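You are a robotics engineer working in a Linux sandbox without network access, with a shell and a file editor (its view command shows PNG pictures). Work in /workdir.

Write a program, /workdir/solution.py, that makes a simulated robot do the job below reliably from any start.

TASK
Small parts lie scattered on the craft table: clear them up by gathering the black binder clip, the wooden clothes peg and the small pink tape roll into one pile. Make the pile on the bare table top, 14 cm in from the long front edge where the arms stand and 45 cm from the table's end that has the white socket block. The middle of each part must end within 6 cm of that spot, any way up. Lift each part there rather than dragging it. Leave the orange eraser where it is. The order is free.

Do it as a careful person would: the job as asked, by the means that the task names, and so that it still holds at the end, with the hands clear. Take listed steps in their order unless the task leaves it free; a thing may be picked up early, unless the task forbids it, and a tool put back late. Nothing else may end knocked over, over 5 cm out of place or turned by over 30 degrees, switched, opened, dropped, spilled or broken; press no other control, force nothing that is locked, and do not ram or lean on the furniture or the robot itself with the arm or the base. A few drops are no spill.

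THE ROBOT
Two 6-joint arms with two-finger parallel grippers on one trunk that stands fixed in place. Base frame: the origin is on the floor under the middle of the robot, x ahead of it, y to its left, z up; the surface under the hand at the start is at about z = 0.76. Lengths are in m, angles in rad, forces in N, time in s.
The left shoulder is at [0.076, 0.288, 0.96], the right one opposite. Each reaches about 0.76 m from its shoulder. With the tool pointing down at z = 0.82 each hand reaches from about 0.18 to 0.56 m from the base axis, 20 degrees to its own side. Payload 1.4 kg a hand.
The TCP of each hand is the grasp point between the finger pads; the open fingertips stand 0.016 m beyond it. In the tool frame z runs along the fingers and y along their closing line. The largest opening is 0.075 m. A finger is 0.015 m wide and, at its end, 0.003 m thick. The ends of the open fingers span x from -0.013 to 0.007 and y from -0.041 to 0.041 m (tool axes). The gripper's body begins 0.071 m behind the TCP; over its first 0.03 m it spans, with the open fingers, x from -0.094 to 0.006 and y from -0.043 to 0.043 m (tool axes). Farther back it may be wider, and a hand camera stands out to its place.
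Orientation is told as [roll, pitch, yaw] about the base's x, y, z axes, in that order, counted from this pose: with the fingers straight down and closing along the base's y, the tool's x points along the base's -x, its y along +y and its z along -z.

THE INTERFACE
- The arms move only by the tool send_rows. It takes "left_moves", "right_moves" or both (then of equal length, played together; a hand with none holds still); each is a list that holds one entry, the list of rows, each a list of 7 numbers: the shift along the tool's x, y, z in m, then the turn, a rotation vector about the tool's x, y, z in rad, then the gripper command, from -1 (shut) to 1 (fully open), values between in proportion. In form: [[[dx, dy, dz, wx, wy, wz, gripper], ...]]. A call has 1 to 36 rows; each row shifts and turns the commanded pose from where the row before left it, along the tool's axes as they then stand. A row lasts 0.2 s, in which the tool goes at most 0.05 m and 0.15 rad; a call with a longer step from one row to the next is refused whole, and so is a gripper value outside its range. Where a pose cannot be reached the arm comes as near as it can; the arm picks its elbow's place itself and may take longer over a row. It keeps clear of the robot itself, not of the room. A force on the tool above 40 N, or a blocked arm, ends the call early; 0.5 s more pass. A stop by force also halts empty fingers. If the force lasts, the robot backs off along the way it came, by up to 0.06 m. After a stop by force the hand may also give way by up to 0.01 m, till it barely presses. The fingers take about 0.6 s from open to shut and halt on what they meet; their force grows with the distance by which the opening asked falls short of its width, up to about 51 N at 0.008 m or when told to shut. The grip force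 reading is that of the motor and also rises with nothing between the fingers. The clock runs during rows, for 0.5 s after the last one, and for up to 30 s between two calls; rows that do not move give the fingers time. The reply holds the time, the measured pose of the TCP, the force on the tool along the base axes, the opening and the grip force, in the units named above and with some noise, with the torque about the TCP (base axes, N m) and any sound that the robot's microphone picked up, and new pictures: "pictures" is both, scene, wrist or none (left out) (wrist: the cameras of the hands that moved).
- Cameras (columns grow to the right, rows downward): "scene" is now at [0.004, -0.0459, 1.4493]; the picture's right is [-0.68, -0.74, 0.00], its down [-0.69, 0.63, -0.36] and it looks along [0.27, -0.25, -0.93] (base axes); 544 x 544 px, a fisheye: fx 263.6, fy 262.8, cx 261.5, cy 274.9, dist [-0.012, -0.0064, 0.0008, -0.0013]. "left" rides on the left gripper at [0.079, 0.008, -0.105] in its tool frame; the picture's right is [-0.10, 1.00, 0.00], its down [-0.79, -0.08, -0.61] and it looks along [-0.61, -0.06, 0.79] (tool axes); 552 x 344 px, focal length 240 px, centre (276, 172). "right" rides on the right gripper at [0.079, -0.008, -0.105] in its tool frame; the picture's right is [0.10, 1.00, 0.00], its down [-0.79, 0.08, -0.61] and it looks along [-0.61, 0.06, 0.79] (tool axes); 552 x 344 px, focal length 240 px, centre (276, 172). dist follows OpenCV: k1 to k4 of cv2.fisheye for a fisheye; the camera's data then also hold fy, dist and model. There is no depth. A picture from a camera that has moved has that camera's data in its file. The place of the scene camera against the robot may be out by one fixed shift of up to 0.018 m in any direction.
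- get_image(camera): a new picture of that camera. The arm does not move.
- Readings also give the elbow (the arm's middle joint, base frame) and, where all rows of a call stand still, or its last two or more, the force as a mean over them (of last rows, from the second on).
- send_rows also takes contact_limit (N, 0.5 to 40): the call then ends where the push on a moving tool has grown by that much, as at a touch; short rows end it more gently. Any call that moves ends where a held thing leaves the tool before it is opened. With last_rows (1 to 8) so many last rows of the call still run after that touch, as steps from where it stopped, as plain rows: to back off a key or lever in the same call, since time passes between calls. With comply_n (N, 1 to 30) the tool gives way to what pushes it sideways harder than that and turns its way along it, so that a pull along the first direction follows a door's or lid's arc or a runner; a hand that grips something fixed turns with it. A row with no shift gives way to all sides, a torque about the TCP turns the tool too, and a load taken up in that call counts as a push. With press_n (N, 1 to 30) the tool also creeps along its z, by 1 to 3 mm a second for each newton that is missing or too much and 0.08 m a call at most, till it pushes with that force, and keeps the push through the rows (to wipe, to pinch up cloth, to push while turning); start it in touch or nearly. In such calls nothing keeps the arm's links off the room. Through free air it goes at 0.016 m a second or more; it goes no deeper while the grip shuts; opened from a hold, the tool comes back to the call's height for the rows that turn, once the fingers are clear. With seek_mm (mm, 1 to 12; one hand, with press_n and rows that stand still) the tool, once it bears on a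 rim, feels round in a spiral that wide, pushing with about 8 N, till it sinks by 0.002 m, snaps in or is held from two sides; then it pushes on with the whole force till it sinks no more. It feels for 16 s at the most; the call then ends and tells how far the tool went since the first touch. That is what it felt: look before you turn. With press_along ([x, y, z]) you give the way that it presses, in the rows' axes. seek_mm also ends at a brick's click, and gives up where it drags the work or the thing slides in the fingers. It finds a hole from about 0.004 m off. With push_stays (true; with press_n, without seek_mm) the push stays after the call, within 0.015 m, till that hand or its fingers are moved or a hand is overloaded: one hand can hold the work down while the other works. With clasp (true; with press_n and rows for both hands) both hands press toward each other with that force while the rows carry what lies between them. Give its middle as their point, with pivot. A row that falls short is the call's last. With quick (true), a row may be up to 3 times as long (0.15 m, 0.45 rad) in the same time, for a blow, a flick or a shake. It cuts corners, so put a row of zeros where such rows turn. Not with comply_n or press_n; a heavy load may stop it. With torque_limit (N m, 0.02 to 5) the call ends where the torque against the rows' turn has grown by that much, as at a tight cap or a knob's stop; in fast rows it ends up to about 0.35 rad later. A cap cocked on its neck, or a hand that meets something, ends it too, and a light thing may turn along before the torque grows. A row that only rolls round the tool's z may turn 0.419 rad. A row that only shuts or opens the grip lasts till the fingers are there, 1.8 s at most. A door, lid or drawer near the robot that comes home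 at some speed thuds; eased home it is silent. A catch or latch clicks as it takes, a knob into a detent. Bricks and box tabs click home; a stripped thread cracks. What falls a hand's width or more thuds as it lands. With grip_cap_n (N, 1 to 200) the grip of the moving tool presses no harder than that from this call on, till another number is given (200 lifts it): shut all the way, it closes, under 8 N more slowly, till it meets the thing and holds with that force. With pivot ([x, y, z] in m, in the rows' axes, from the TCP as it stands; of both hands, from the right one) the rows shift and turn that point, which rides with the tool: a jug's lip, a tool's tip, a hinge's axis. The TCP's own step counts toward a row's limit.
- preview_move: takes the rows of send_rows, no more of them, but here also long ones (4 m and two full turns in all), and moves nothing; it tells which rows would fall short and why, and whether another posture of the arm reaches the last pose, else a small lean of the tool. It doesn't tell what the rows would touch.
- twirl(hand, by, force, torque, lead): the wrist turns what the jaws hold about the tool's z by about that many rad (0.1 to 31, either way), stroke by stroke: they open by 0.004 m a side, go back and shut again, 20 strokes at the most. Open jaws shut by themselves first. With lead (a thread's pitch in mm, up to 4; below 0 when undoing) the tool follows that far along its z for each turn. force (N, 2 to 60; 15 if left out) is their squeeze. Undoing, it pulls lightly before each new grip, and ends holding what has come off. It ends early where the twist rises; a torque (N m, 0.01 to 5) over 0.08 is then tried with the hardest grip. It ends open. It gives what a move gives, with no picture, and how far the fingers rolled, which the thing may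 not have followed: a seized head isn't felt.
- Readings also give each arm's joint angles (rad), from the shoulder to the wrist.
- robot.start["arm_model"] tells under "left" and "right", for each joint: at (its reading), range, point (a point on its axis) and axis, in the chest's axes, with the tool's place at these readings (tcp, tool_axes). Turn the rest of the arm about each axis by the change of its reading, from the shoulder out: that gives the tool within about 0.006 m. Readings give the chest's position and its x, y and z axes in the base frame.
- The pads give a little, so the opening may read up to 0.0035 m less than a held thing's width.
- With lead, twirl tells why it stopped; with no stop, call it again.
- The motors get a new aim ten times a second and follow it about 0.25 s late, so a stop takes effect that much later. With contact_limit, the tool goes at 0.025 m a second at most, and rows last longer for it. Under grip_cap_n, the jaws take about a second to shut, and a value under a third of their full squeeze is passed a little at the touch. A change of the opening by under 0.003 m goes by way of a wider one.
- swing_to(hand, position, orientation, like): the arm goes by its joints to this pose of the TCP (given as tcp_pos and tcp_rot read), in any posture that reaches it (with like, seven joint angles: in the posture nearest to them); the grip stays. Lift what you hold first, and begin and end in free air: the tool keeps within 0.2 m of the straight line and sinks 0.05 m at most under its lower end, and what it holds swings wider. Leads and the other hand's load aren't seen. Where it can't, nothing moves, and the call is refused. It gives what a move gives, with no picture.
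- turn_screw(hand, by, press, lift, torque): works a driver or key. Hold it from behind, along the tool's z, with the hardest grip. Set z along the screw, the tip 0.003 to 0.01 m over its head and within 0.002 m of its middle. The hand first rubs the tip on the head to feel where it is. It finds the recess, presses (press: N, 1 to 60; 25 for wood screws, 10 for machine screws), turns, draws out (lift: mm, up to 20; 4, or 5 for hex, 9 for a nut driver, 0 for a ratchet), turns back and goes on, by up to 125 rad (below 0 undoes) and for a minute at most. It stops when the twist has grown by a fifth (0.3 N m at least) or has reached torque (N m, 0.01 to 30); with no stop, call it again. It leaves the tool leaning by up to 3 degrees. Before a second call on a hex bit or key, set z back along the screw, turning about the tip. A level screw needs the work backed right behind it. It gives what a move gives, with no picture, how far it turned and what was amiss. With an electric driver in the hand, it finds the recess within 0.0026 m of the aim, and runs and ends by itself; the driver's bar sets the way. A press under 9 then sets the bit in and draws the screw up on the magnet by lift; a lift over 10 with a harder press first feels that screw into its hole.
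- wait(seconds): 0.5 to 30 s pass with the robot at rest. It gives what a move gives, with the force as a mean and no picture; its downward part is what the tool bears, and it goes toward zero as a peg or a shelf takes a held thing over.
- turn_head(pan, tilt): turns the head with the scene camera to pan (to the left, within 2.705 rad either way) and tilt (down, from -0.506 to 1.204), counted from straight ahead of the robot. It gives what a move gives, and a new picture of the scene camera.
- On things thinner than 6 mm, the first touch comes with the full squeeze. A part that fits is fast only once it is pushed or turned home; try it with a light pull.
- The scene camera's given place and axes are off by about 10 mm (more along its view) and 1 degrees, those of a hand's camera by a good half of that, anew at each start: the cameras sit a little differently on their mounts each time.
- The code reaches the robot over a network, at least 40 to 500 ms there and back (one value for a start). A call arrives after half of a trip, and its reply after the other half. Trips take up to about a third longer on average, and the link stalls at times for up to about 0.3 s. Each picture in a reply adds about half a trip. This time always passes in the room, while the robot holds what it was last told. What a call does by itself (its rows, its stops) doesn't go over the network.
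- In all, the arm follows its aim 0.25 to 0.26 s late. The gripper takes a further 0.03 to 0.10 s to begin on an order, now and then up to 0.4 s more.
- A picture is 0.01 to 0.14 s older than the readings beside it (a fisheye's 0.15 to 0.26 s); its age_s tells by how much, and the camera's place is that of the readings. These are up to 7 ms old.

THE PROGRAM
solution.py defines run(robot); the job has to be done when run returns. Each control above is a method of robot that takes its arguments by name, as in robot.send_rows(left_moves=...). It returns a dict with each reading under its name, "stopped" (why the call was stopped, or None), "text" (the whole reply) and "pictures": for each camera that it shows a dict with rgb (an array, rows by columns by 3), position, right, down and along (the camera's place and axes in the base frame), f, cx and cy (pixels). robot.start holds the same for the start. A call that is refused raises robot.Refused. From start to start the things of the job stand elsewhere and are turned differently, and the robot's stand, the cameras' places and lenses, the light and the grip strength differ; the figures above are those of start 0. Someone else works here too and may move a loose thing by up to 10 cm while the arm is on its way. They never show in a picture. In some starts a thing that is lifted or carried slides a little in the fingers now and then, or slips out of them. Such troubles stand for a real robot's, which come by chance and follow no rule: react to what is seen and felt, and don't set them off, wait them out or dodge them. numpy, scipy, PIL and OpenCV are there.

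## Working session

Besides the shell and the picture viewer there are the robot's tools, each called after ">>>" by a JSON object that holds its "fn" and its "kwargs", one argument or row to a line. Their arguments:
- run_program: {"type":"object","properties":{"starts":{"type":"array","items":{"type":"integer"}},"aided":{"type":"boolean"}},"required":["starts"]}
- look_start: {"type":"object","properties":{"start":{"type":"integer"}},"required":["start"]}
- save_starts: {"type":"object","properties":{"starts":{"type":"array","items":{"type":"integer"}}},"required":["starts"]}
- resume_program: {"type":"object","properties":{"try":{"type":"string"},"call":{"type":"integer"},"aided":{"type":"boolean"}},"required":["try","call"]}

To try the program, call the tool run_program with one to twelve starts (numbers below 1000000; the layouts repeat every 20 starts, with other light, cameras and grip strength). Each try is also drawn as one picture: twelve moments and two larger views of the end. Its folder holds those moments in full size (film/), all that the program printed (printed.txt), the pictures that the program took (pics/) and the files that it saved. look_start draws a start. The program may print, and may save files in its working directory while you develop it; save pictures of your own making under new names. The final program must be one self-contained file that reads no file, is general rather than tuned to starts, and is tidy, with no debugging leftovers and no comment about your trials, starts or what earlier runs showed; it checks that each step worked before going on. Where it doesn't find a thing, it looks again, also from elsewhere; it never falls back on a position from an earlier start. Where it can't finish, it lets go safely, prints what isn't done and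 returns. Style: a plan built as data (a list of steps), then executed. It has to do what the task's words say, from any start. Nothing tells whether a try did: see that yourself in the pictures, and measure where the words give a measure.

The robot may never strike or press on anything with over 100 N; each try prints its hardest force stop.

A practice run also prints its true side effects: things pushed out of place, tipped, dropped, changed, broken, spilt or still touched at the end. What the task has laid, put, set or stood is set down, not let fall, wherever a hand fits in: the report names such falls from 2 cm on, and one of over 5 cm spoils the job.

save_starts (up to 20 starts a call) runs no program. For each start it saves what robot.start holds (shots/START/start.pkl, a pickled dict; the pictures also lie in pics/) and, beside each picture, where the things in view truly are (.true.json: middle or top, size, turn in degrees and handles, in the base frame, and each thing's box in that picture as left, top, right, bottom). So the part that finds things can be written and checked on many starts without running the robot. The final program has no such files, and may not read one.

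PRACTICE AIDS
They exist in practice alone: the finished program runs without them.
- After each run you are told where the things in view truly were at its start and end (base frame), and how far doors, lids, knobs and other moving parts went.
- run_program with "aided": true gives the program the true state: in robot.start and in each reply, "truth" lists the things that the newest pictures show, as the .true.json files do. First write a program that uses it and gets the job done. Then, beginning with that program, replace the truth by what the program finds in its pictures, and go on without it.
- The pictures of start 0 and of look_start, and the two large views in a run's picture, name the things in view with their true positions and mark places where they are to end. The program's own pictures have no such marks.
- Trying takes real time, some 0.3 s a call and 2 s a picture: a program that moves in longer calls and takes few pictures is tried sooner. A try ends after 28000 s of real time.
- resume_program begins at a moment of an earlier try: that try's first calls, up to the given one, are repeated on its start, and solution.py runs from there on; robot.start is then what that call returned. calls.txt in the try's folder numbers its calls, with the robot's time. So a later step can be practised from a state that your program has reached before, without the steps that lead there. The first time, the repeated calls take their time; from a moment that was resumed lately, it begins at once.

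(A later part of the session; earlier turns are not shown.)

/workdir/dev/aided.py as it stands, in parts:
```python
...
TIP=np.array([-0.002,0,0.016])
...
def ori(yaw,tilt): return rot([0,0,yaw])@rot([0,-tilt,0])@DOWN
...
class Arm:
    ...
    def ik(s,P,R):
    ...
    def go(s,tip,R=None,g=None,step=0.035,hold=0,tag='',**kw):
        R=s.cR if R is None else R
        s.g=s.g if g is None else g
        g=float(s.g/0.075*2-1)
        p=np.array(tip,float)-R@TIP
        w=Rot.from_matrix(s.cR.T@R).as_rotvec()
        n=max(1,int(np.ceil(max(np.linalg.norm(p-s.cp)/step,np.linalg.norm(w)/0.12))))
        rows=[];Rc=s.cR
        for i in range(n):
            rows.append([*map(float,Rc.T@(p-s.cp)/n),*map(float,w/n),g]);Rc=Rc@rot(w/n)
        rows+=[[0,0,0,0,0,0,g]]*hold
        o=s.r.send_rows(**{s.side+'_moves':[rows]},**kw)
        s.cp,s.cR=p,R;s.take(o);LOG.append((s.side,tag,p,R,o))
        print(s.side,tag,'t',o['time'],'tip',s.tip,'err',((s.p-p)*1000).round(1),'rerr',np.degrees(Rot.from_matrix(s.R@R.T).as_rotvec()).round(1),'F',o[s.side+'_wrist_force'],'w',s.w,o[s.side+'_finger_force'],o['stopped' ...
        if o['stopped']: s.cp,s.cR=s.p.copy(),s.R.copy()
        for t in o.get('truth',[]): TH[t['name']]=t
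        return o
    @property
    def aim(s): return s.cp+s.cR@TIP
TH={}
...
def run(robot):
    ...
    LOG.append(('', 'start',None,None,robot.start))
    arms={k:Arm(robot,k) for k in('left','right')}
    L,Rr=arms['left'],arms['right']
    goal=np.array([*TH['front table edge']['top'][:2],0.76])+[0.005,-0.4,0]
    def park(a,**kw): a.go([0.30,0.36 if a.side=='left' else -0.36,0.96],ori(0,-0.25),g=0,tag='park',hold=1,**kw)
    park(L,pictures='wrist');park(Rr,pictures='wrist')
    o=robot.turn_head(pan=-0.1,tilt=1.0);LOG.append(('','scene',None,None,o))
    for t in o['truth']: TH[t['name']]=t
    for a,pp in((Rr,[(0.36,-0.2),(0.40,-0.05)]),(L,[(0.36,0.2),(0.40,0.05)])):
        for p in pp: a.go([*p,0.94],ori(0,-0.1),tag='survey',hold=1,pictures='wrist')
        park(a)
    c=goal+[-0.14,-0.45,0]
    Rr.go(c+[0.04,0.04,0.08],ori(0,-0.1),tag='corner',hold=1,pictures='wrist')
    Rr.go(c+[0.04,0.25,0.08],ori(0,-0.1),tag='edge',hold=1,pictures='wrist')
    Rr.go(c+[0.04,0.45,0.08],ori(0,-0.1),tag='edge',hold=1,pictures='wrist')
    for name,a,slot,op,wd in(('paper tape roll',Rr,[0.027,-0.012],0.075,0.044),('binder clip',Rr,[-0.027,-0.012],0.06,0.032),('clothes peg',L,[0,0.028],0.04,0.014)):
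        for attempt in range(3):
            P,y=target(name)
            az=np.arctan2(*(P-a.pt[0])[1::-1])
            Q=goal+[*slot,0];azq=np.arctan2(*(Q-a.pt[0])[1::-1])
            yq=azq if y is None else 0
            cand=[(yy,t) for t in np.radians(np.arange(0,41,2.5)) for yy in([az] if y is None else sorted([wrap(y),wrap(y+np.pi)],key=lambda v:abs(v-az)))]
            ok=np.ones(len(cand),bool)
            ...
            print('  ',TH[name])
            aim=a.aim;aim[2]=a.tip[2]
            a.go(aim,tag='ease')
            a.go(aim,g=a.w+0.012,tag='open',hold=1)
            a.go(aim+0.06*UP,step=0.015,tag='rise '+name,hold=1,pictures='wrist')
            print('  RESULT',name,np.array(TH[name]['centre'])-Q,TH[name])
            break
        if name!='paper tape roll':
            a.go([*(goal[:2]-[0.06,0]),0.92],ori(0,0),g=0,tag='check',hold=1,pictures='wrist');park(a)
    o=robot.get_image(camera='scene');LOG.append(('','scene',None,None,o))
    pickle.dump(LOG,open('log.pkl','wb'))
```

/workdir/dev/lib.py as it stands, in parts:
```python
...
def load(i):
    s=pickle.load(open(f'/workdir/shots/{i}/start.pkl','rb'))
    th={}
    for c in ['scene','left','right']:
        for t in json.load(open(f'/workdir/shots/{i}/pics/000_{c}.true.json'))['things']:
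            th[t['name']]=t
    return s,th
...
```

```bash
cd /workdir; python3 -c "
import pickle
L=pickle.load(open('runs/004_start1/log.pkl','rb'))
for i in (5,8,-3): print(L[i][1],L[i][4]['text'],list(L[i][4].keys()))
" | cut -c1-400| grep -v '^chest'; head -8 runs/004_start1/calls.txt | cut -c1-200
```

```text
survey time: 9.6
left_tcp_pos: [0.2993, 0.3593, 0.9756]
left_tcp_rot: [-0.005, 0.246, 0.005]
left_wrist_force: [-3.8, -0.7, -1.2]
left_ft_torque: [0.02, -0.04, 0.02]
left_grip_width: 0.0001
left_finger_force: 39.0
left_joint angles: [-0.185, 0.284, 0.0, 1.588, 1.511, 1.609, -0.175]
left_elbow: [0.1525, 0.3155, 1.2122]
right_tcp_pos: [0.3866, -0.1024, 0.959]
right_tcp_rot: [0.0, 0.084, 0.006]
right_wrist_force: [-6.9, -4.3, -2.7]
right_ft_torque: [0.01, -0.05, 0.07]
right_grip_width: 0.0
right_finger_force: 39.2
right_joint angles: [0.475, 0.686, 0.0, 1.004, 1.527, 1.532, 0.469]
right_elbow: [0.2262, -0.2145, 1.1639]
right hand out of reach, approached as far as the arm can: row 4 (row 4: joint 4 at its end (1 is at the shoulder); short by 0.022 m and 0.0 rad)
right joints allow a turn about the tool's z of: [1.571, -0.175]
head pan, tilt: [-0.099, 0.998] ['stopped', 'text', 'time', 'left_tcp_pos', 'left_tcp_rot', 'left_wrist_force', 'left_ft_torque', 'left_grip_width', 'left_finger_force', 'left_joint angles', 'left_elbow', 'right_tcp_pos', 'right_tcp_rot', 'right_wrist_force', 'right_ft_torque', 'right_grip_width', 'right_finger_force', 'right_joint angles', 'right_elbow', 'right hand out of reach, approached as fa
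survey time: 15.8
left_tcp_pos: [0.3853, 0.0992, 0.9585]
left_tcp_rot: [-0.002, 0.086, -0.005]
left_wrist_force: [-5.0, 3.2, -3.2]
left_ft_torque: [0.01, -0.04, -0.02]
left_grip_width: 0.0001
left_finger_force: 39.3
left_joint angles: [0.482, 0.688, 0.0, 1.002, 1.525, 1.531, 0.476]
left_elbow: [0.2258, 0.2127, 1.1636]
left hand out of reach, approached as far as the arm can: row 4 (row 4: joint 4 at its end (1 is at the shoulder); short by 0.018 m and 0.0 rad)
right_tcp_pos: [0.2867, -0.4099, 0.9711]
right_tcp_rot: [0.005, 0.245, -0.002]
right_wrist_force: [-1.8, 1.6, -1.7]
right_ft_torque: [-0.02, -0.07, -0.02]
right_grip_width: 0.0
right_finger_force: 39.3
right_joint angles: [-0.344, 0.286, 0.0, 1.602, 1.487, 1.648, -0.333]
right_elbow: [0.1498, -0.3315, 1.2128]
left joints allow a turn about the tool's z of: [0.175, -1.571]
head pan, tilt: [-0.099, 0.998] ['stopped', 'text', 'time', 'left_tcp_pos', 'left_tcp_rot', 'left_wrist_force', 'left_ft_torque', 'left_grip_width', 'left_finger_force', 'left_joint angles', 'left_elbow', 'left hand out of reach, approached as far as the arm can', 'right_tcp_pos', 'right_tcp_rot', 'right_wrist_force', 'right_ft_torque', 'right_grip_width', 'right_finger_force', 'right_joint angles
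check time: 138.6
left_tcp_pos: [0.4567, 0.0534, 0.9171]
left_tcp_rot: [-0.004, -0.065, 0.0]
left_wrist_force: [-10.5, 6.0, -1.8]
left_ft_torque: [-0.01, -0.06, 0.02]
left_grip_width: 0.0003
left_finger_force: 40.2
left_joint angles: [0.52, 1.04, 0.0, 0.504, 1.539, 1.6, 0.518]
left_elbow: [0.2741, 0.1775, 1.0898]
left hand out of reach, approached as far as the arm can: row 4 (row 4: joint 4 at its end (1 is at the shoulder); short by 0.025 m and 0.052 rad)
right_tcp_pos: [0.291, -0.4159, 0.9527]
right_tcp_rot: [0.007, 0.19, 0.002]
right_wrist_force: [0.3, 0.3, -1.1]
right_ft_torque: [-0.03, -0.03, -0.02]
right_grip_width: 0.0004
right_finger_force: 0.1
right_joint angles: [-0.365, 0.271, 0.0, 1.676, 1.377, 1.632, -0.36]
right_elbow: [0.1466, -0.3334, 1.2131]
left joints allow a turn about the tool's z of: [0.0, -1.571]
head pan, tilt: [-0.099, 0.998] ['stopped', 'text', 'time', 'left_tcp_pos', 'left_tcp_rot', 'left_wrist_force', 'left_ft_torque', 'left_grip_width', 'left_finger_force', 'left_joint angles', 'left_elbow', 'left hand out of reach, approached as far as the arm can', 'right_tcp_pos', 'right_tcp_rot', 'right_wrist_force', 'right_ft_torque', 'right_grip_width', 'right_finger_force', 'right_joint angles
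1 2.6 s send_rows
2 4.9 s send_rows
3 6.2 s turn_head
4 8.1 s send_rows
5 9.6 s send_rows
6 12.5 s send_rows
7 14.3 s send_rows
8 15.8 s send_rows
```

```bash
cd /workdir; python3 - <<'E'
s=open('dev/aided.py').read()
s=s.replace("if o['stopped']: s.cp","if o['stopped'] or 'out of reach' in o['text']: print('RESYNC');s.cp")
s=s.replace("    @property\n    def aim","""    def view(s,tip,yaw,tilt,**kw):
        ts=tilt+np.radians(np.arange(0,50,2.5));Rs=np.array([ori(yaw,t) for t in ts])
        ok=s.ik(np.array(tip)-Rs@TIP,Rs)
        if not ok.any(): print('NOVIEW');return
        print('tilt',np.degrees(ts[np.argmax(ok)]))
        return s.go(tip,Rs[np.argmax(ok)],hold=1,**kw)
    @property
    def aim""")
s=s.replace("a.go([0.30,0.36 if a.side=='left' else -0.36,0.96],ori(0,-0.25),g=0,tag='park',hold=1,**kw)","a.view([0.27,0.42 if a.side=='left' else -0.42,0.96],0,0.0,g=0.075,tag='park',**kw)")
s=s.replace("((Rr,[(0.36,-0.2),(0.40,-0.05)]),(L,[(0.36,0.2),(0.40,0.05)]))","((Rr,[(0.32,-0.27),(0.33,-0.08)]),(L,[(0.32,0.27),(0.33,0.1)]))")
s=s.replace("a.go([*p,0.94],ori(0,-0.1),tag='survey',hold=1,pictures='wrist')","a.view([*p,0.96],0,0.15,g=0.075 if abs(p[1])<0.2 else 0.003,tag='survey',pictures='wrist')")
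s=s.replace("Rr.go(c+[0.04,0.04,0.08],ori(0,-0.1),tag='corner',hold=1,pictures='wrist')","Rr.view(c+[0.03,0.04,0.10],0,-0.1,tag='corner',pictures='wrist')")
s=s.replace("Rr.go(c+[0.04,0.25,0.08],ori(0,-0.1),tag='edge',hold=1,pictures='wrist')","Rr.view(c+[0.03,0.25,0.10],0,-0.1,tag='edge',pictures='wrist')")
s=s.replace("Rr.go(c+[0.04,0.45,0.08],ori(0,-0.1),tag='edge',hold=1,pictures='wrist')","Rr.view(c+[0.03,0.45,0.10],0,-0.1,tag='edge',pictures='wrist')")
s=s.replace("a.go([*(goal[:2]-[0.06,0]),0.92],ori(0,0),g=0,tag='check',hold=1,pictures='wrist')","a.view([*(goal[:2]-[0.03,0]),0.87],0,0,g=0.075,tag='check',pictures='wrist')")
open('dev/aided.py','w').write(s)
E
cp dev/aided.py solution.py
```

```text
(no output)
```

>>> {"fn": "run_program", "kwargs": {
  "starts": [1,2,3,9],
  "aided": true
}}

```text
start 1: the program ran to its end; ended at 99 s after 50 calls; force stops 0; side effects: none; picture: runs/005_start1/film.png
truly, at the start (base frame, m): paper tape roll middle [0.621, -0.031, 0.767], turned -108.0 degrees; front table edge top [0.515, 0.4, 0.76], turned -90.0 degrees; binder clip middle [0.536, -0.27, 0.768], turned -137.0 degrees; clothes peg middle [0.455, 0.105, 0.764], turned 54.0 degrees; eraser middle [0.595, 0.14, 0.765], turned -90.0 degrees
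truly, at the end (base frame, m): paper tape roll middle [0.552, -0.011, 0.767], turned -107.0 degrees; front table edge top [0.515, 0.4, 0.76], turned -90.0 degrees; binder clip middle [0.5, -0.012, 0.768], turned -89.0 degrees; clothes peg middle [0.522, 0.024, 0.764], turned -2.0 degrees
truly, parts that move: small spray bottle trigger turns from 0 (shut) to 20 (open) degrees: -0 at the start, -0 to -0 on the way, -0 at the end; heat tool switch slides from 0 (shut) to 12 (open) mm: 0 at the start, 0 to 0 on the way, 0 at the end
0.8334] err [-1.5  1.6  3.5] rerr [-0.7 -0.1 -0.1] F [-5.3, 2.7, 0.6] w 0.04 0.0 None []
left low clothes peg t 76.9 tip [0.4571 0.1059 0.7908] err [ 1.  -0.2  5.9] rerr [-0.7 -0.3 -0.1] F [0.7, 0.1, 0.7] w 0.04 0.1 None []
left touch clothes peg t 78.8 tip [0.4566 0.1054 0.7616] err [ 1.6 -1.1 12.7] rerr [-0.8 -0.4 -0.2] F [-0.1, 0.3, 4.5] w 0.0399 0.0 None []
left ease t 79.7 tip [0.4562 0.1057 0.7622] err [ 1.2 -0.8  0.6] rerr [-0.7 -0.3 -0.2] F [0.3, 0.6, 0.0] w 0.0401 0.4 None []
left shut clothes peg t 82.7 tip [0.4549 0.1069 0.7624] err [0.  0.3 0.8] rerr [-0.4 -0.   0. ] F [-0.4, 0.4, -0.6] w 0.0114 19.8 None []
  shift [-0.003  0.002  0.   ] {'name': 'clothes peg', 'centre': [0.452, 0.107, 0.765], 'size': [0.072, 0.012, 0.01], 'yaw': 51.0, 'tilt': 0, 'foot_top_z': [0.76, 0.77]}
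left lift clothes peg t 84.2 tip [0.4503 0.1087 0.7926] err [-4.3  1.9 -9. ] rerr [ 0.2  1.1 -0. ] F [1.4, 1.0, -2.4] w 0.0114 19.4 None []
   {'name': 'clothes peg', 'centre': [0.448, 0.109, 0.794], 'size': [0.072, 0.012, 0.01], 'yaw': 51.0, 'tilt': 2, 'foot_top_z': [0.789, 0.8]}
left carry clothes peg t 86.7 tip [0.5232 0.0202 0.8047] err [0.6 0.3 4.7] rerr [-0.4 -0.5  0.3] F [-10.0, 7.7, -0.2] w 0.0114 19.1 None []
   {'name': 'clothes peg', 'centre': [0.522, 0.024, 0.806], 'size': [0.072, 0.012, 0.01], 'yaw': -2.0, 'tilt': 1, 'foot_top_z': [0.801, 0.811]}
left down clothes peg t 89.0 tip [0.5252 0.0193 0.763 ] err [ 2.5 -0.6 13.9] rerr [-0.5 -0.8  0.3] F [4.2, -3.2, 3.3] w 0.0114 19.1 None []
   {'name': 'clothes peg', 'centre': [0.523, 0.023, 0.765], 'size': [0.072, 0.012, 0.01], 'yaw': -2.0, 'tilt': 0, 'foot_top_z': [0.759, 0.77]}
left ease t 89.9 tip [0.5234 0.0209 0.7638] err [0.8 0.9 0.8] rerr [-0.3 -0.3  0.2] F [-2.1, 1.3, -0.1] w 0.0114 19.7 None []
left open t 92.0 tip [0.5237 0.0211 0.7637] err [1.1 1.1 0.7] rerr [-0.3 -0.4  0.3] F [-1.7, 0.2, -0.8] w 0.0235 0.1 None []
left rise clothes peg t 93.8 tip [0.5214 0.0217 0.8208] err [-1.1  1.7 -2.2] rerr [ 0. -0.  0.] F [2.2, -1.8, -0.6] w 0.0235 0.0 None []
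  RESULT clothes peg [ 0.002 -0.004  0.004] {'name': 'clothes peg', 'centre': [0.522, 0.024, 0.764], 'size': [0.072, 0.012, 0.01], 'yaw': -2.0, 'tilt': 0, 'foot_top_z': [0.759, 0.769]}
tilt 17.5
left check t 95.1 tip [ 0.4885 -0.0008  0.8658] err [-1.3 -0.7 -4.2] rerr [-0.2  0.7 -0.5] F [5.4, -4.5, -0.5] w 0.0751 0.1 None []
tilt 0.0
left park t 98.8 tip [0.2672 0.4198 0.9581] err [-2.7 -0.2 -1.9] rerr [-0.2  0.4  0.3] F [-1.6, -1.3, -0.8] w 0.0751 0.1 None []

start 2: the program ran to its end; ended at 98 s after 51 calls; force stops 0; side effects: none; picture: runs/005_start2/film.png
truly, at the start (base frame, m): paper tape roll middle [0.514, -0.042, 0.767], turned -4.0 degrees; front table edge top [0.465, 0.45, 0.76], turned -90.0 degrees; binder clip middle [0.466, -0.133, 0.768], turned -74.0 degrees; clothes peg middle [0.341, 0.256, 0.764], turned -102.0 degrees; eraser middle [0.545, 0.19, 0.765], turned -90.0 degrees; sponge middle [0.66, -0.12, 0.776]; brush cap middle [0.65, 0.143, 0.768], turned 10.0 degrees; paint rag middle [0.665, -0.285, 0.762], its own corners [[0.595, -0.223, 0.76], [0.594, -0.23, 0.762], [0.598, -0.229, 0.764], [0.602, -0.225, 0.765]], 27% lying open; mixing saucer middle [0.675, 0.01, 0.768], turned -90.0 degrees
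truly, at the end (base frame, m): paper tape roll middle [0.502, 0.04, 0.767], turned 2.0 degrees; front table edge top [0.465, 0.45, 0.76], turned -90.0 degrees; binder clip middle [0.451, 0.039, 0.768], turned -91.0 degrees; clothes peg middle [0.475, 0.081, 0.764], turned -179.0 degrees; eraser middle [0.545, 0.19, 0.765], turned -90.0 degrees
truly, parts that move: small spray bottle trigger turns from 0 (shut) to 20 (open) degrees: -0 at the start, -0 to -0 on the way, -0 at the end; heat tool switch slides from 0 (shut) to 12 (open) mm: 0 at the start, 0 to 0 on the way, 0 at the end
  0.2577 0.8341] err [0.8 1.8 4.1] rerr [-0.4 -0.6 -0. ] F [0.3, 0.8, 0.9] w 0.0401 0.1 None []
left low clothes peg t 76.3 tip [0.3431 0.2577 0.7894] err [1.8 1.8 4.4] rerr [-0.3 -0.9 -0. ] F [-0.7, 0.0, 1.4] w 0.0401 0.0 None []
left touch clothes peg t 78.2 tip [0.342  0.2562 0.7594] err [ 2.9  1.9 10.4] rerr [-0.3 -0.7 -0. ] F [-1.3, 2.8, 9.3] w 0.0397 0.0 None []
left ease t 79.0 tip [0.3417 0.2563 0.7606] err [2.6 2.  1.2] rerr [-0.3 -0.5 -0. ] F [2.7, 0.7, -0.1] w 0.04 0.1 None []
left shut clothes peg t 82.1 tip [0.34   0.2559 0.7602] err [1.  1.6 0.8] rerr [-0.2 -0.3 -0.1] F [1.3, 0.6, -0.3] w 0.0115 21.8 None []
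  shift [-0.002  0.     0.   ] {'name': 'clothes peg', 'centre': [0.339, 0.256, 0.765], 'size': [0.072, 0.012, 0.01], 'yaw': -103.0, 'tilt': 2, 'foot_top_z': [0.76, 0.77]}
left lift clothes peg t 83.7 tip [0.335  0.2552 0.7961] err [-3.7  0.9 -3.3] rerr [-0.1  0.7 -0.1] F [-3.0, 0.9, -1.5] w 0.0115 21.7 None []
   {'name': 'clothes peg', 'centre': [0.335, 0.256, 0.8], 'size': [0.072, 0.012, 0.01], 'yaw': -103.0, 'tilt': 3, 'foot_top_z': [0.795, 0.806]}
left carry clothes peg t 87.0 tip [0.4727 0.0727 0.8046] err [1.4 0.7 4.6] rerr [-0.3 -0.4  0.4] F [-10.4, 5.3, -1.0] w 0.0115 20.9 None []
   {'name': 'clothes peg', 'centre': [0.476, 0.081, 0.809], 'size': [0.072, 0.012, 0.01], 'yaw': 180.0, 'tilt': 1, 'foot_top_z': [0.804, 0.815]}
left down clothes peg t 89.2 tip [0.4738 0.0715 0.7598] err [ 2.5 -0.5 10.8] rerr [-0.4 -0.5  0.3] F [-0.1, 1.0, 4.3] w 0.0115 21.5 None []
   {'name': 'clothes peg', 'centre': [0.476, 0.081, 0.765], 'size': [0.072, 0.012, 0.01], 'yaw': 180.0, 'tilt': 1, 'foot_top_z': [0.759, 0.771]}
left ease t 90.1 tip [0.4711 0.0728 0.7622] err [-0.1  0.7  2.4] rerr [-0.   0.1  0.3] F [-9.7, 4.4, 0.8] w 0.0115 22.4 None []
left open t 91.3 tip [0.4719 0.0722 0.7624] err [0.7 0.1 2.6] rerr [-0.1 -0.1  0.3] F [2.0, -0.4, -0.3] w 0.0231 0.2 None []
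left rise clothes peg t 93.2 tip [0.4691 0.0736 0.8137] err [-1.9  1.4 -6.1] rerr [0.3 0.8 0.2] F [-8.4, 4.2, -1.6] w 0.0231 0.0 None []
  RESULT clothes peg [0.005 0.003 0.004] {'name': 'clothes peg', 'centre': [0.475, 0.081, 0.764], 'size': [0.072, 0.012, 0.01], 'yaw': -179.0, 'tilt': 0, 'foot_top_z': [0.759, 0.769]}
tilt 0.0
left check t 94.6 tip [0.442  0.0502 0.8659] err [ 2.   0.2 -4.1] rerr [ 0.   0.  -0.2] F [8.0, -5.3, 0.1] w 0.075 0.1 None []
tilt 0.0
left park t 97.9 tip [0.2678 0.4203 0.9563] err [-1.9  0.2 -3.7] rerr [0.3 0.9 0.3] F [1.7, -0.6, -2.4] w 0.075 0.1 None []

start 3: the program ran to its end; ended at 96 s after 50 calls; force stops 0; side effects: none; picture: runs/005_start3/film.png
truly, at the start (base frame, m): paper tape roll middle [0.487, -0.117, 0.767], turned 10.0 degrees; front table edge top [0.465, 0.4, 0.76], turned -90.0 degrees; binder clip middle [0.392, -0.18, 0.768], turned 54.0 degrees; clothes peg middle [0.35, 0.063, 0.764], turned -117.0 degrees; eraser middle [0.545, 0.14, 0.765], turned -90.0 degrees; sponge middle [0.66, -0.17, 0.776]; paint rag middle [0.665, -0.335, 0.762], its own corners [[0.595, -0.273, 0.76], [0.594, -0.28, 0.762], [0.598, -0.279, 0.764], [0.602, -0.275, 0.765]], 27% lying open; brush cap middle [0.65, 0.093, 0.768], turned 10.0 degrees
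truly, at the end (base frame, m): paper tape roll middle [0.505, -0.007, 0.767], turned 21.0 degrees; front table edge top [0.465, 0.4, 0.76], turned -90.0 degrees; binder clip middle [0.445, -0.009, 0.768], turned 90.0 degrees; clothes peg middle [0.485, 0.044, 0.764], turned 0.0 degrees; eraser middle [0.545, 0.14, 0.765], turned -90.0 degrees
truly, parts that move: small spray bottle trigger turns from 0 (shut) to 20 (open) degrees: -0 at the start, -0 to -0 on the way, -0 at the end; heat tool switch slides from 0 (shut) to 12 (open) mm: 0 at the start, 0 to 0 on the way, 0 at the end
1.8] rerr [ 0.3 -0.   0.5] F [-3.1, 3.3, 0.2] w 0.0402 0.0 None []
left low clothes peg t 73.9 tip [0.3526 0.0626 0.7897] err [2.7 0.  4.7] rerr [-0.1 -0.5  0.4] F [-1.8, 2.1, 2.0] w 0.0402 0.1 None []
left touch clothes peg t 75.7 tip [0.3514 0.062  0.7611] err [ 4.3 -0.5 12.1] rerr [-0.  -0.7  0.3] F [1.1, -1.0, 6.3] w 0.0401 0.1 None []
left ease t 76.5 tip [0.3506 0.0627 0.7621] err [3.6 0.2 1. ] rerr [ 0.  -0.6  0.3] F [1.6, -0.8, 1.5] w 0.04 0.4 None []
left shut clothes peg t 79.8 tip [0.3498 0.0623 0.7617] err [ 2.8 -0.1  0.6] rerr [-0.1 -0.4  0. ] F [1.2, -1.0, -0.2] w 0.0118 20.1 None []
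  shift [-0.002  0.     0.   ] {'name': 'clothes peg', 'centre': [0.348, 0.063, 0.765], 'size': [0.072, 0.012, 0.01], 'yaw': -116.0, 'tilt': 3, 'foot_top_z': [0.759, 0.77]}
left lift clothes peg t 81.2 tip [0.3444 0.0673 0.7948] err [-2.3  4.6 -6.3] rerr [ 0.8  0.6 -0.1] F [3.3, -1.8, -3.0] w 0.0118 19.8 None []
   {'name': 'clothes peg', 'centre': [0.343, 0.068, 0.797], 'size': [0.072, 0.012, 0.01], 'yaw': -116.0, 'tilt': 4, 'foot_top_z': [0.792, 0.803]}
left carry clothes peg t 85.6 tip [0.4713 0.0337 0.804 ] err [-0.6 -2.7  3.9] rerr [-0.4 -0.5 -0.6] F [-8.4, 4.9, -1.0] w 0.0118 20.2 None []
   {'name': 'clothes peg', 'centre': [0.485, 0.043, 0.803], 'size': [0.072, 0.012, 0.01], 'yaw': 0.0, 'tilt': 8, 'foot_top_z': [0.793, 0.813]}
left down clothes peg t 87.8 tip [0.473  0.0331 0.7655] err [ 1.  -3.2 16.4] rerr [-0.5 -0.6 -0.6] F [-2.3, -0.5, 4.2] w 0.0118 20.5 None []
   {'name': 'clothes peg', 'centre': [0.487, 0.043, 0.767], 'size': [0.072, 0.012, 0.01], 'yaw': 0.0, 'tilt': 4, 'foot_top_z': [0.759, 0.774]}
left ease t 88.6 tip [0.4705 0.0344 0.7669] err [-1.3 -2.   1.5] rerr [-0.2 -0.1 -0.5] F [-6.8, 3.0, 1.1] w 0.0118 20.2 None []
left open t 89.6 tip [0.4723 0.0334 0.7689] err [ 0.4 -3.   3.4] rerr [-0.3 -0.5 -0.4] F [-0.3, 0.0, -0.1] w 0.0235 0.1 None []
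left rise clothes peg t 91.2 tip [0.4681 0.0368 0.8159] err [-3.5  0.2 -9.5] rerr [ 0.5  0.8 -0.4] F [0.3, -1.0, -2.0] w 0.0235 0.1 None []
  RESULT clothes peg [0.015 0.016 0.004] {'name': 'clothes peg', 'centre': [0.485, 0.044, 0.764], 'size': [0.072, 0.012, 0.01], 'yaw': 0.0, 'tilt': 0, 'foot_top_z': [0.759, 0.769]}
tilt 7.499999999999999
left check t 92.4 tip [0.4394 0.0007 0.8639] err [-0.4  0.6 -6.1] rerr [ 0.3  0.6 -0.1] F [-3.3, 3.8, -2.2] w 0.0749 0.0 None []
tilt 0.0
left park t 96.0 tip [0.2691 0.4193 0.9572] err [-0.7 -0.7 -2.8] rerr [ 0.1  0.7 -0. ] F [0.4, -1.3, -1.2] w 0.0749 0.2 None []

start 9: the program ran to its end; ended at 103 s after 52 calls; force stops 0; side effects: none; picture: runs/005_start9/film.png
truly, at the start (base frame, m): paper tape roll middle [0.509, -0.157, 0.767], turned 29.0 degrees; front table edge top [0.465, 0.35, 0.76], turned -90.0 degrees; binder clip middle [0.467, -0.32, 0.768], turned -110.0 degrees; clothes peg middle [0.434, 0.052, 0.764], turned -87.0 degrees; eraser middle [0.545, 0.09, 0.765], turned -90.0 degrees; sponge middle [0.66, -0.22, 0.776]; paint rag middle [0.665, -0.385, 0.762], its own corners [[0.595, -0.323, 0.76], [0.594, -0.33, 0.762], [0.598, -0.329, 0.764], [0.602, -0.325, 0.765]], 27% lying open; brush cap middle [0.65, 0.043, 0.768], turned 10.0 degrees
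truly, at the end (base frame, m): paper tape roll middle [0.502, -0.055, 0.767], turned 39.0 degrees; front table edge top [0.465, 0.35, 0.76], turned -90.0 degrees; binder clip middle [0.45, -0.052, 0.768], turned -90.0 degrees; clothes peg middle [0.477, -0.015, 0.764], turned 3.0 degrees
truly, parts that move: small spray bottle trigger turns from 0 (shut) to 20 (open) degrees: -0 at the start, -0 to -0 on the way, -0 at the end; heat tool switch slides from 0 (shut) to 12 (open) mm: 0 at the start, 0 to 0 on the way, 0 at the end
.4] F [-7.8, 4.1, -0.6] w 0.0396 0.1 None []
left low clothes peg t 80.2 tip [0.5067 0.0573 0.7909] err [ 2.  -2.4  5.8] rerr [-0.3 -0.5 -0.3] F [2.7, -1.9, 1.1] w 0.0396 0.1 None []
left touch clothes peg t 82.2 tip [0.5048 0.0587 0.7614] err [ 2.2 -3.4 12.3] rerr [-0.3 -0.6 -0.3] F [2.9, -1.7, 4.0] w 0.0396 0.4 None []
left ease t 83.2 tip [0.5054 0.0591 0.7621] err [ 2.8 -3.   0.6] rerr [-0.3 -0.6 -0.3] F [5.3, -4.8, -1.0] w 0.0396 0.3 None []
left shut clothes peg t 86.6 tip [0.502  0.0612 0.7619] err [-0.5 -1.   0.5] rerr [-0.2  0.  -0. ] F [3.5, -2.4, 0.9] w 0.0116 16.5 None []
  shift [-0.004 -0.001  0.   ] {'name': 'clothes peg', 'centre': [0.5, 0.06, 0.765], 'size': [0.072, 0.012, 0.01], 'yaw': -61.0, 'tilt': 0, 'foot_top_z': [0.759, 0.77]}
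left lift clothes peg t 88.1 tip [0.4999 0.0632 0.7915] err [-2.3  0.9 -9.8] rerr [ 0.3  1.  -0.1] F [-0.2, -0.3, -2.6] w 0.0116 16.7 None []
   {'name': 'clothes peg', 'centre': [0.498, 0.061, 0.794], 'size': [0.072, 0.012, 0.01], 'yaw': -61.0, 'tilt': 1, 'foot_top_z': [0.788, 0.799]}
left carry clothes peg t 91.1 tip [ 0.4756 -0.0157  0.8031] err [1.6 1.  3.1] rerr [-0.3 -0.3  0.1] F [6.0, -2.7, 0.0] w 0.0116 16.6 None []
   {'name': 'clothes peg', 'centre': [0.478, -0.015, 0.805], 'size': [0.072, 0.012, 0.01], 'yaw': 3.0, 'tilt': 1, 'foot_top_z': [0.8, 0.81]}
left down clothes peg t 93.5 tip [ 0.4766 -0.0176  0.7628] err [ 2.6 -0.9 13.7] rerr [-0.5 -0.5  0. ] F [-0.9, 0.9, 4.2] w 0.0116 17.0 None []
   {'name': 'clothes peg', 'centre': [0.479, -0.016, 0.765], 'size': [0.072, 0.012, 0.01], 'yaw': 3.0, 'tilt': 1, 'foot_top_z': [0.76, 0.77]}
left ease t 94.4 tip [ 0.4741 -0.0162  0.7633] err [0.2 0.4 0.6] rerr [-0.1  0.   0. ] F [-4.4, 3.9, -0.4] w 0.0116 16.9 None []
left open t 95.7 tip [ 0.4749 -0.0189  0.7635] err [ 0.9 -2.1  0.8] rerr [-0.8 -0.2 -0.1] F [-2.5, 2.9, -0.1] w 0.0238 0.1 None []
left rise clothes peg t 97.4 tip [ 0.4703 -0.0149  0.8119] err [ -3.3   1.7 -10.7] rerr [ 0.2  1.1 -0.1] F [0.8, -1.1, -1.4] w 0.0238 0.1 None []
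  RESULT clothes peg [0.007 0.007 0.004] {'name': 'clothes peg', 'centre': [0.477, -0.015, 0.764], 'size': [0.072, 0.012, 0.01], 'yaw': 3.0, 'tilt': 0, 'foot_top_z': [0.759, 0.769]}
tilt 14.999999999999998
left check t 98.8 tip [ 0.4378 -0.0489  0.8588] err [ -1.9   0.9 -11. ] rerr [ 0.7  1.1 -0.1] F [-0.5, 0.0, -2.6] w 0.0743 0.0 None []
tilt 0.0
left park t 102.7 tip [0.268  0.419  0.9594] err [-2.1 -1.2 -0.6] rerr [ 0.5 -0.3  0.4] F [-3.7, -1.4, -1.8] w 0.0743 0.1 None []
```

```bash
cd /workdir; for s in 1 2 3 9; do echo == $s; grep -h 'PLAN\|MOVED\|RESULT\|shift\|LOST\|RESYNC\|touch\|shut\|NOVIEW' runs/005_start$s/printed.txt | sed "s/{'name.*'yaw'/yaw/; s/rerr.*F//" | cut -c1-150; done
python3 - <<'E'
s=open('/workdir/dev/aided.py').read()
s=s.replace("LOG=[]\n","LOG=[]\nimport builtins\ndef print(*a): builtins.print(*a,file=open('out.txt','a'))\n")
open('/workdir/dev/aided.py','w').write(s)
E
cp dev/aided.py solution.py
```

```text
== 1
PLAN paper tape roll [ 0.621 -0.031  0.76 ] [25.6174 32.5    25.6174]
right touch paper tape roll t 32.2 tip [ 0.6244 -0.0277  0.7688] err [-3.6  1.9 19.9]  [-9.4, -4.4, 5.3] w 0.075 0.1 None []
right shut paper tape roll t 36.5 tip [ 0.6283 -0.0287  0.7707] err [0.3 0.8 1.8]  [-13.5, -6.7, 0.6] w 0.0417 14.9 None []
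  shift [ 0.002 -0.006  0.   ] yaw: -112.0, 'tilt': 1, 'foot_top_z': [0.76, 0.776]}
  RESULT paper tape roll [0.005 0.001 0.007] yaw: -107.0, 'tilt': 0, 'foot_top_z': [0.759, 0.774]}
PLAN binder clip [ 0.5251 -0.2583  0.76  ] [-47.      12.5      5.1136]
right touch binder clip t 52.6 tip [ 0.5266 -0.2583  0.7619] err [ 3.   2.9 12.8]  [4.5, 1.4, 5.3] w 0.0593 0.1 None []
right shut binder clip t 56.5 tip [ 0.5218 -0.2604  0.7617] err [-1.5  0.9 -0.1]  [-1.9, -0.8, 0.3] w 0.0314 14.2 None []
  shift [-0.0034 -0.0034  0.    ] yaw: -135.0, 'tilt': 0, 'foot_top_z': [0.759, 0.776]}
  RESULT binder clip [0.007 0.    0.008] yaw: -89.0, 'tilt': 0, 'foot_top_z': [0.759, 0.776]}
PLAN clothes peg [0.455 0.105 0.76 ] [ 54.      15.     -26.2974]
left touch clothes peg t 78.8 tip [0.4566 0.1054 0.7616] err [ 1.6 -1.1 12.7]  [-0.1, 0.3, 4.5] w 0.0399 0.0 None []
left shut clothes peg t 82.7 tip [0.4549 0.1069 0.7624] err [0.  0.3 0.8]  [-0.4, 0.4, -0.6] w 0.0114 19.8 None []
  shift [-0.003  0.002  0.   ] yaw: 51.0, 'tilt': 0, 'foot_top_z': [0.76, 0.77]}
  RESULT clothes peg [ 0.002 -0.004  0.004] yaw: -2.0, 'tilt': 0, 'foot_top_z': [0.759, 0.769]}
== 2
PLAN paper tape roll [ 0.514 -0.042  0.76 ] [29.6047 17.5    29.6047]
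right touch paper tape roll t 31.6 tip [ 0.5155 -0.0405  0.7645] err [ 2.7  1.8 15.4]  [2.4, 0.8, 5.1] w 0.0749 0.0 None []
right shut paper tape roll t 35.9 tip [ 0.513  -0.0419  0.765 ] err [0.3 0.4 0.4]  [2.3, 0.8, 0.8] w 0.0412 15.8 None []
  shift [ 0.001 -0.003  0.   ] yaw: -6.0, 'tilt': 0, 'foot_top_z': [0.76, 0.775]}
  RESULT paper tape roll [0.005 0.002 0.007] yaw: 2.0, 'tilt': 0, 'foot_top_z': [0.759, 0.774]}
PLAN binder clip [ 0.4506 -0.1374  0.76  ] [16.     10.     22.5915]
MOVED
PLAN binder clip [ 0.3552 -0.1435  0.76  ] [ 9.     10.     27.9229]
right touch binder clip t 52.1 tip [ 0.3571 -0.1423  0.7614] err [ 1.9  1.9 12.4]  [-0.6, -0.9, 9.2] w 0.0602 0.1 None []
right shut binder clip t 56.0 tip [ 0.3548 -0.1446  0.7622] err [-0.4 -0.3  0.8]  [0.0, 0.0, -0.5] w 0.0324 15.7 None []
  shift [-0.     -0.0057  0.    ] yaw: -82.0, 'tilt': 0, 'foot_top_z': [0.76, 0.777]}
  RESULT binder clip [0.008 0.001 0.008] yaw: -91.0, 'tilt': 0, 'foot_top_z': [0.759, 0.776]}
PLAN clothes peg [0.341 0.256 0.76 ] [78.      0.     -8.9223]
left touch clothes peg t 78.2 tip [0.342  0.2562 0.7594] err [ 2.9  1.9 10.4]  [-1.3, 2.8, 9.3] w 0.0397 0.0 None []
left shut clothes peg t 82.1 tip [0.34   0.2559 0.7602] err [1.  1.6 0.8]  [1.3, 0.6, -0.3] w 0.0115 21.8 None []
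  shift [-0.002  0.     0.   ] yaw: -103.0, 'tilt': 2, 'foot_top_z': [0.76, 0.77]}
  RESULT clothes peg [0.005 0.003 0.004] yaw: -179.0, 'tilt': 0, 'foot_top_z': [0.759, 0.769]}
== 3
PLAN paper tape roll [ 0.487 -0.117  0.76 ] [23.1824 12.5    23.1824]
right touch paper tape roll t 29.9 tip [ 0.488  -0.1162  0.7614] err [ 2.4  1.7 12.3]  [1.7, -0.4, 4.4] w 0.0747 0.1 None []
right shut paper tape roll t 33.7 tip [ 0.4841 -0.1167  0.761 ] err [-1.4  1.1 -0.4]  [0.8, -0.3, -0.2] w 0.0428 14.3 None []
  shift [-0.002  0.003  0.   ] yaw: 10.0, 'tilt': 0, 'foot_top_z': [0.76, 0.775]}
  RESULT paper tape roll [0.008 0.005 0.007] yaw: 21.0, 'tilt': 0, 'foot_top_z': [0.759, 0.774]}
PLAN binder clip [ 0.4049 -0.1894  0.76  ] [-36.       0.      17.7569]
right touch binder clip t 49.4 tip [ 0.4057 -0.1895  0.7596] err [ 1.9  0.1 10.6]  [0.9, 0.0, 5.8] w 0.0599 0.0 None []
right shut binder clip t 53.2 tip [ 0.4046 -0.1896  0.7601] err [0.9 0.  0.5]  [-0.1, 0.6, 1.2] w 0.0316 15.9 None []
  shift [0.0002 0.0002 0.    ] yaw: 55.0, 'tilt': 0, 'foot_top_z': [0.759, 0.776]}
RESYNC
  RESULT binder clip [0.002 0.003 0.008] yaw: 90.0, 'tilt': 0, 'foot_top_z': [0.759, 0.776]}
PLAN clothes peg [0.35  0.063 0.76 ] [-117.        5.      -39.2593]
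left touch clothes peg t 75.7 tip [0.3514 0.062  0.7611] err [ 4.3 -0.5 12.1]  [1.1, -1.0, 6.3] w 0.0401 0.1 None []
left shut clothes peg t 79.8 tip [0.3498 0.0623 0.7617] err [ 2.8 -0.1  0.6]  [1.2, -1.0, -0.2] w 0.0118 20.1 None []
  shift [-0.002  0.     0.   ] yaw: -116.0, 'tilt': 3, 'foot_top_z': [0.759, 0.77]}
  RESULT clothes peg [0.015 0.016 0.004] yaw: 0.0, 'tilt': 0, 'foot_top_z': [0.759, 0.769]}
== 9
PLAN paper tape roll [ 0.509 -0.157  0.76 ] [17.6543  7.5    17.6543]
right touch paper tape roll t 32.5 tip [ 0.5111 -0.1561  0.76  ] err [ 2.5  3.9 10.9]  [2.0, 1.5, 3.7] w 0.0748 0.0 None []
right shut paper tape roll t 36.7 tip [ 0.5077 -0.1583  0.76  ] err [-0.7  1.8  0. ]  [2.6, 0.8, -0.2] w 0.0426 14.8 None []
  shift [-0.001  0.002  0.   ] yaw: 28.0, 'tilt': 0, 'foot_top_z': [0.76, 0.775]}
  RESULT paper tape roll [0.005 0.007 0.007] yaw: 39.0, 'tilt': 0, 'foot_top_z': [0.759, 0.774]}
PLAN binder clip [ 0.452  -0.3145  0.76  ] [-20.       0.      -2.1372]
right touch binder clip t 52.5 tip [ 0.4516 -0.3149  0.7601] err [ 3.  -0.9 11.1]  [0.8, -0.4, 5.4] w 0.0605 0.1 None []
right shut binder clip t 56.5 tip [ 0.4509 -0.314   0.76  ] err [ 2.3  0.  -0.1]  [2.1, -0.6, 0.7] w 0.0317 16.1 None []
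  shift [ 0.    -0.001  0.   ] yaw: -110.0, 'tilt': 0, 'foot_top_z': [0.759, 0.776]}
  RESULT binder clip [0.007 0.01  0.008] yaw: -90.0, 'tilt': 0, 'foot_top_z': [0.759, 0.776]}
PLAN clothes peg [0.434 0.052 0.76 ] [-87.      12.5    -33.5591]
MOVED
PLAN clothes peg [0.504 0.061 0.76 ] [-64.      12.5    -28.3031]
left touch clothes peg t 82.2 tip [0.5048 0.0587 0.7614] err [ 2.2 -3.4 12.3]  [2.9, -1.7, 4.0] w 0.0396 0.4 None []
left shut clothes peg t 86.6 tip [0.502  0.0612 0.7619] err [-0.5 -1.   0.5]  [3.5, -2.4, 0.9] w 0.0116 16.5 None []
  shift [-0.004 -0.001  0.   ] yaw: -61.0, 'tilt': 0, 'foot_top_z': [0.759, 0.77]}
  RESULT clothes peg [0.007 0.007 0.004] yaw: 3.0, 'tilt': 0, 'foot_top_z': [0.759, 0.769]}
```

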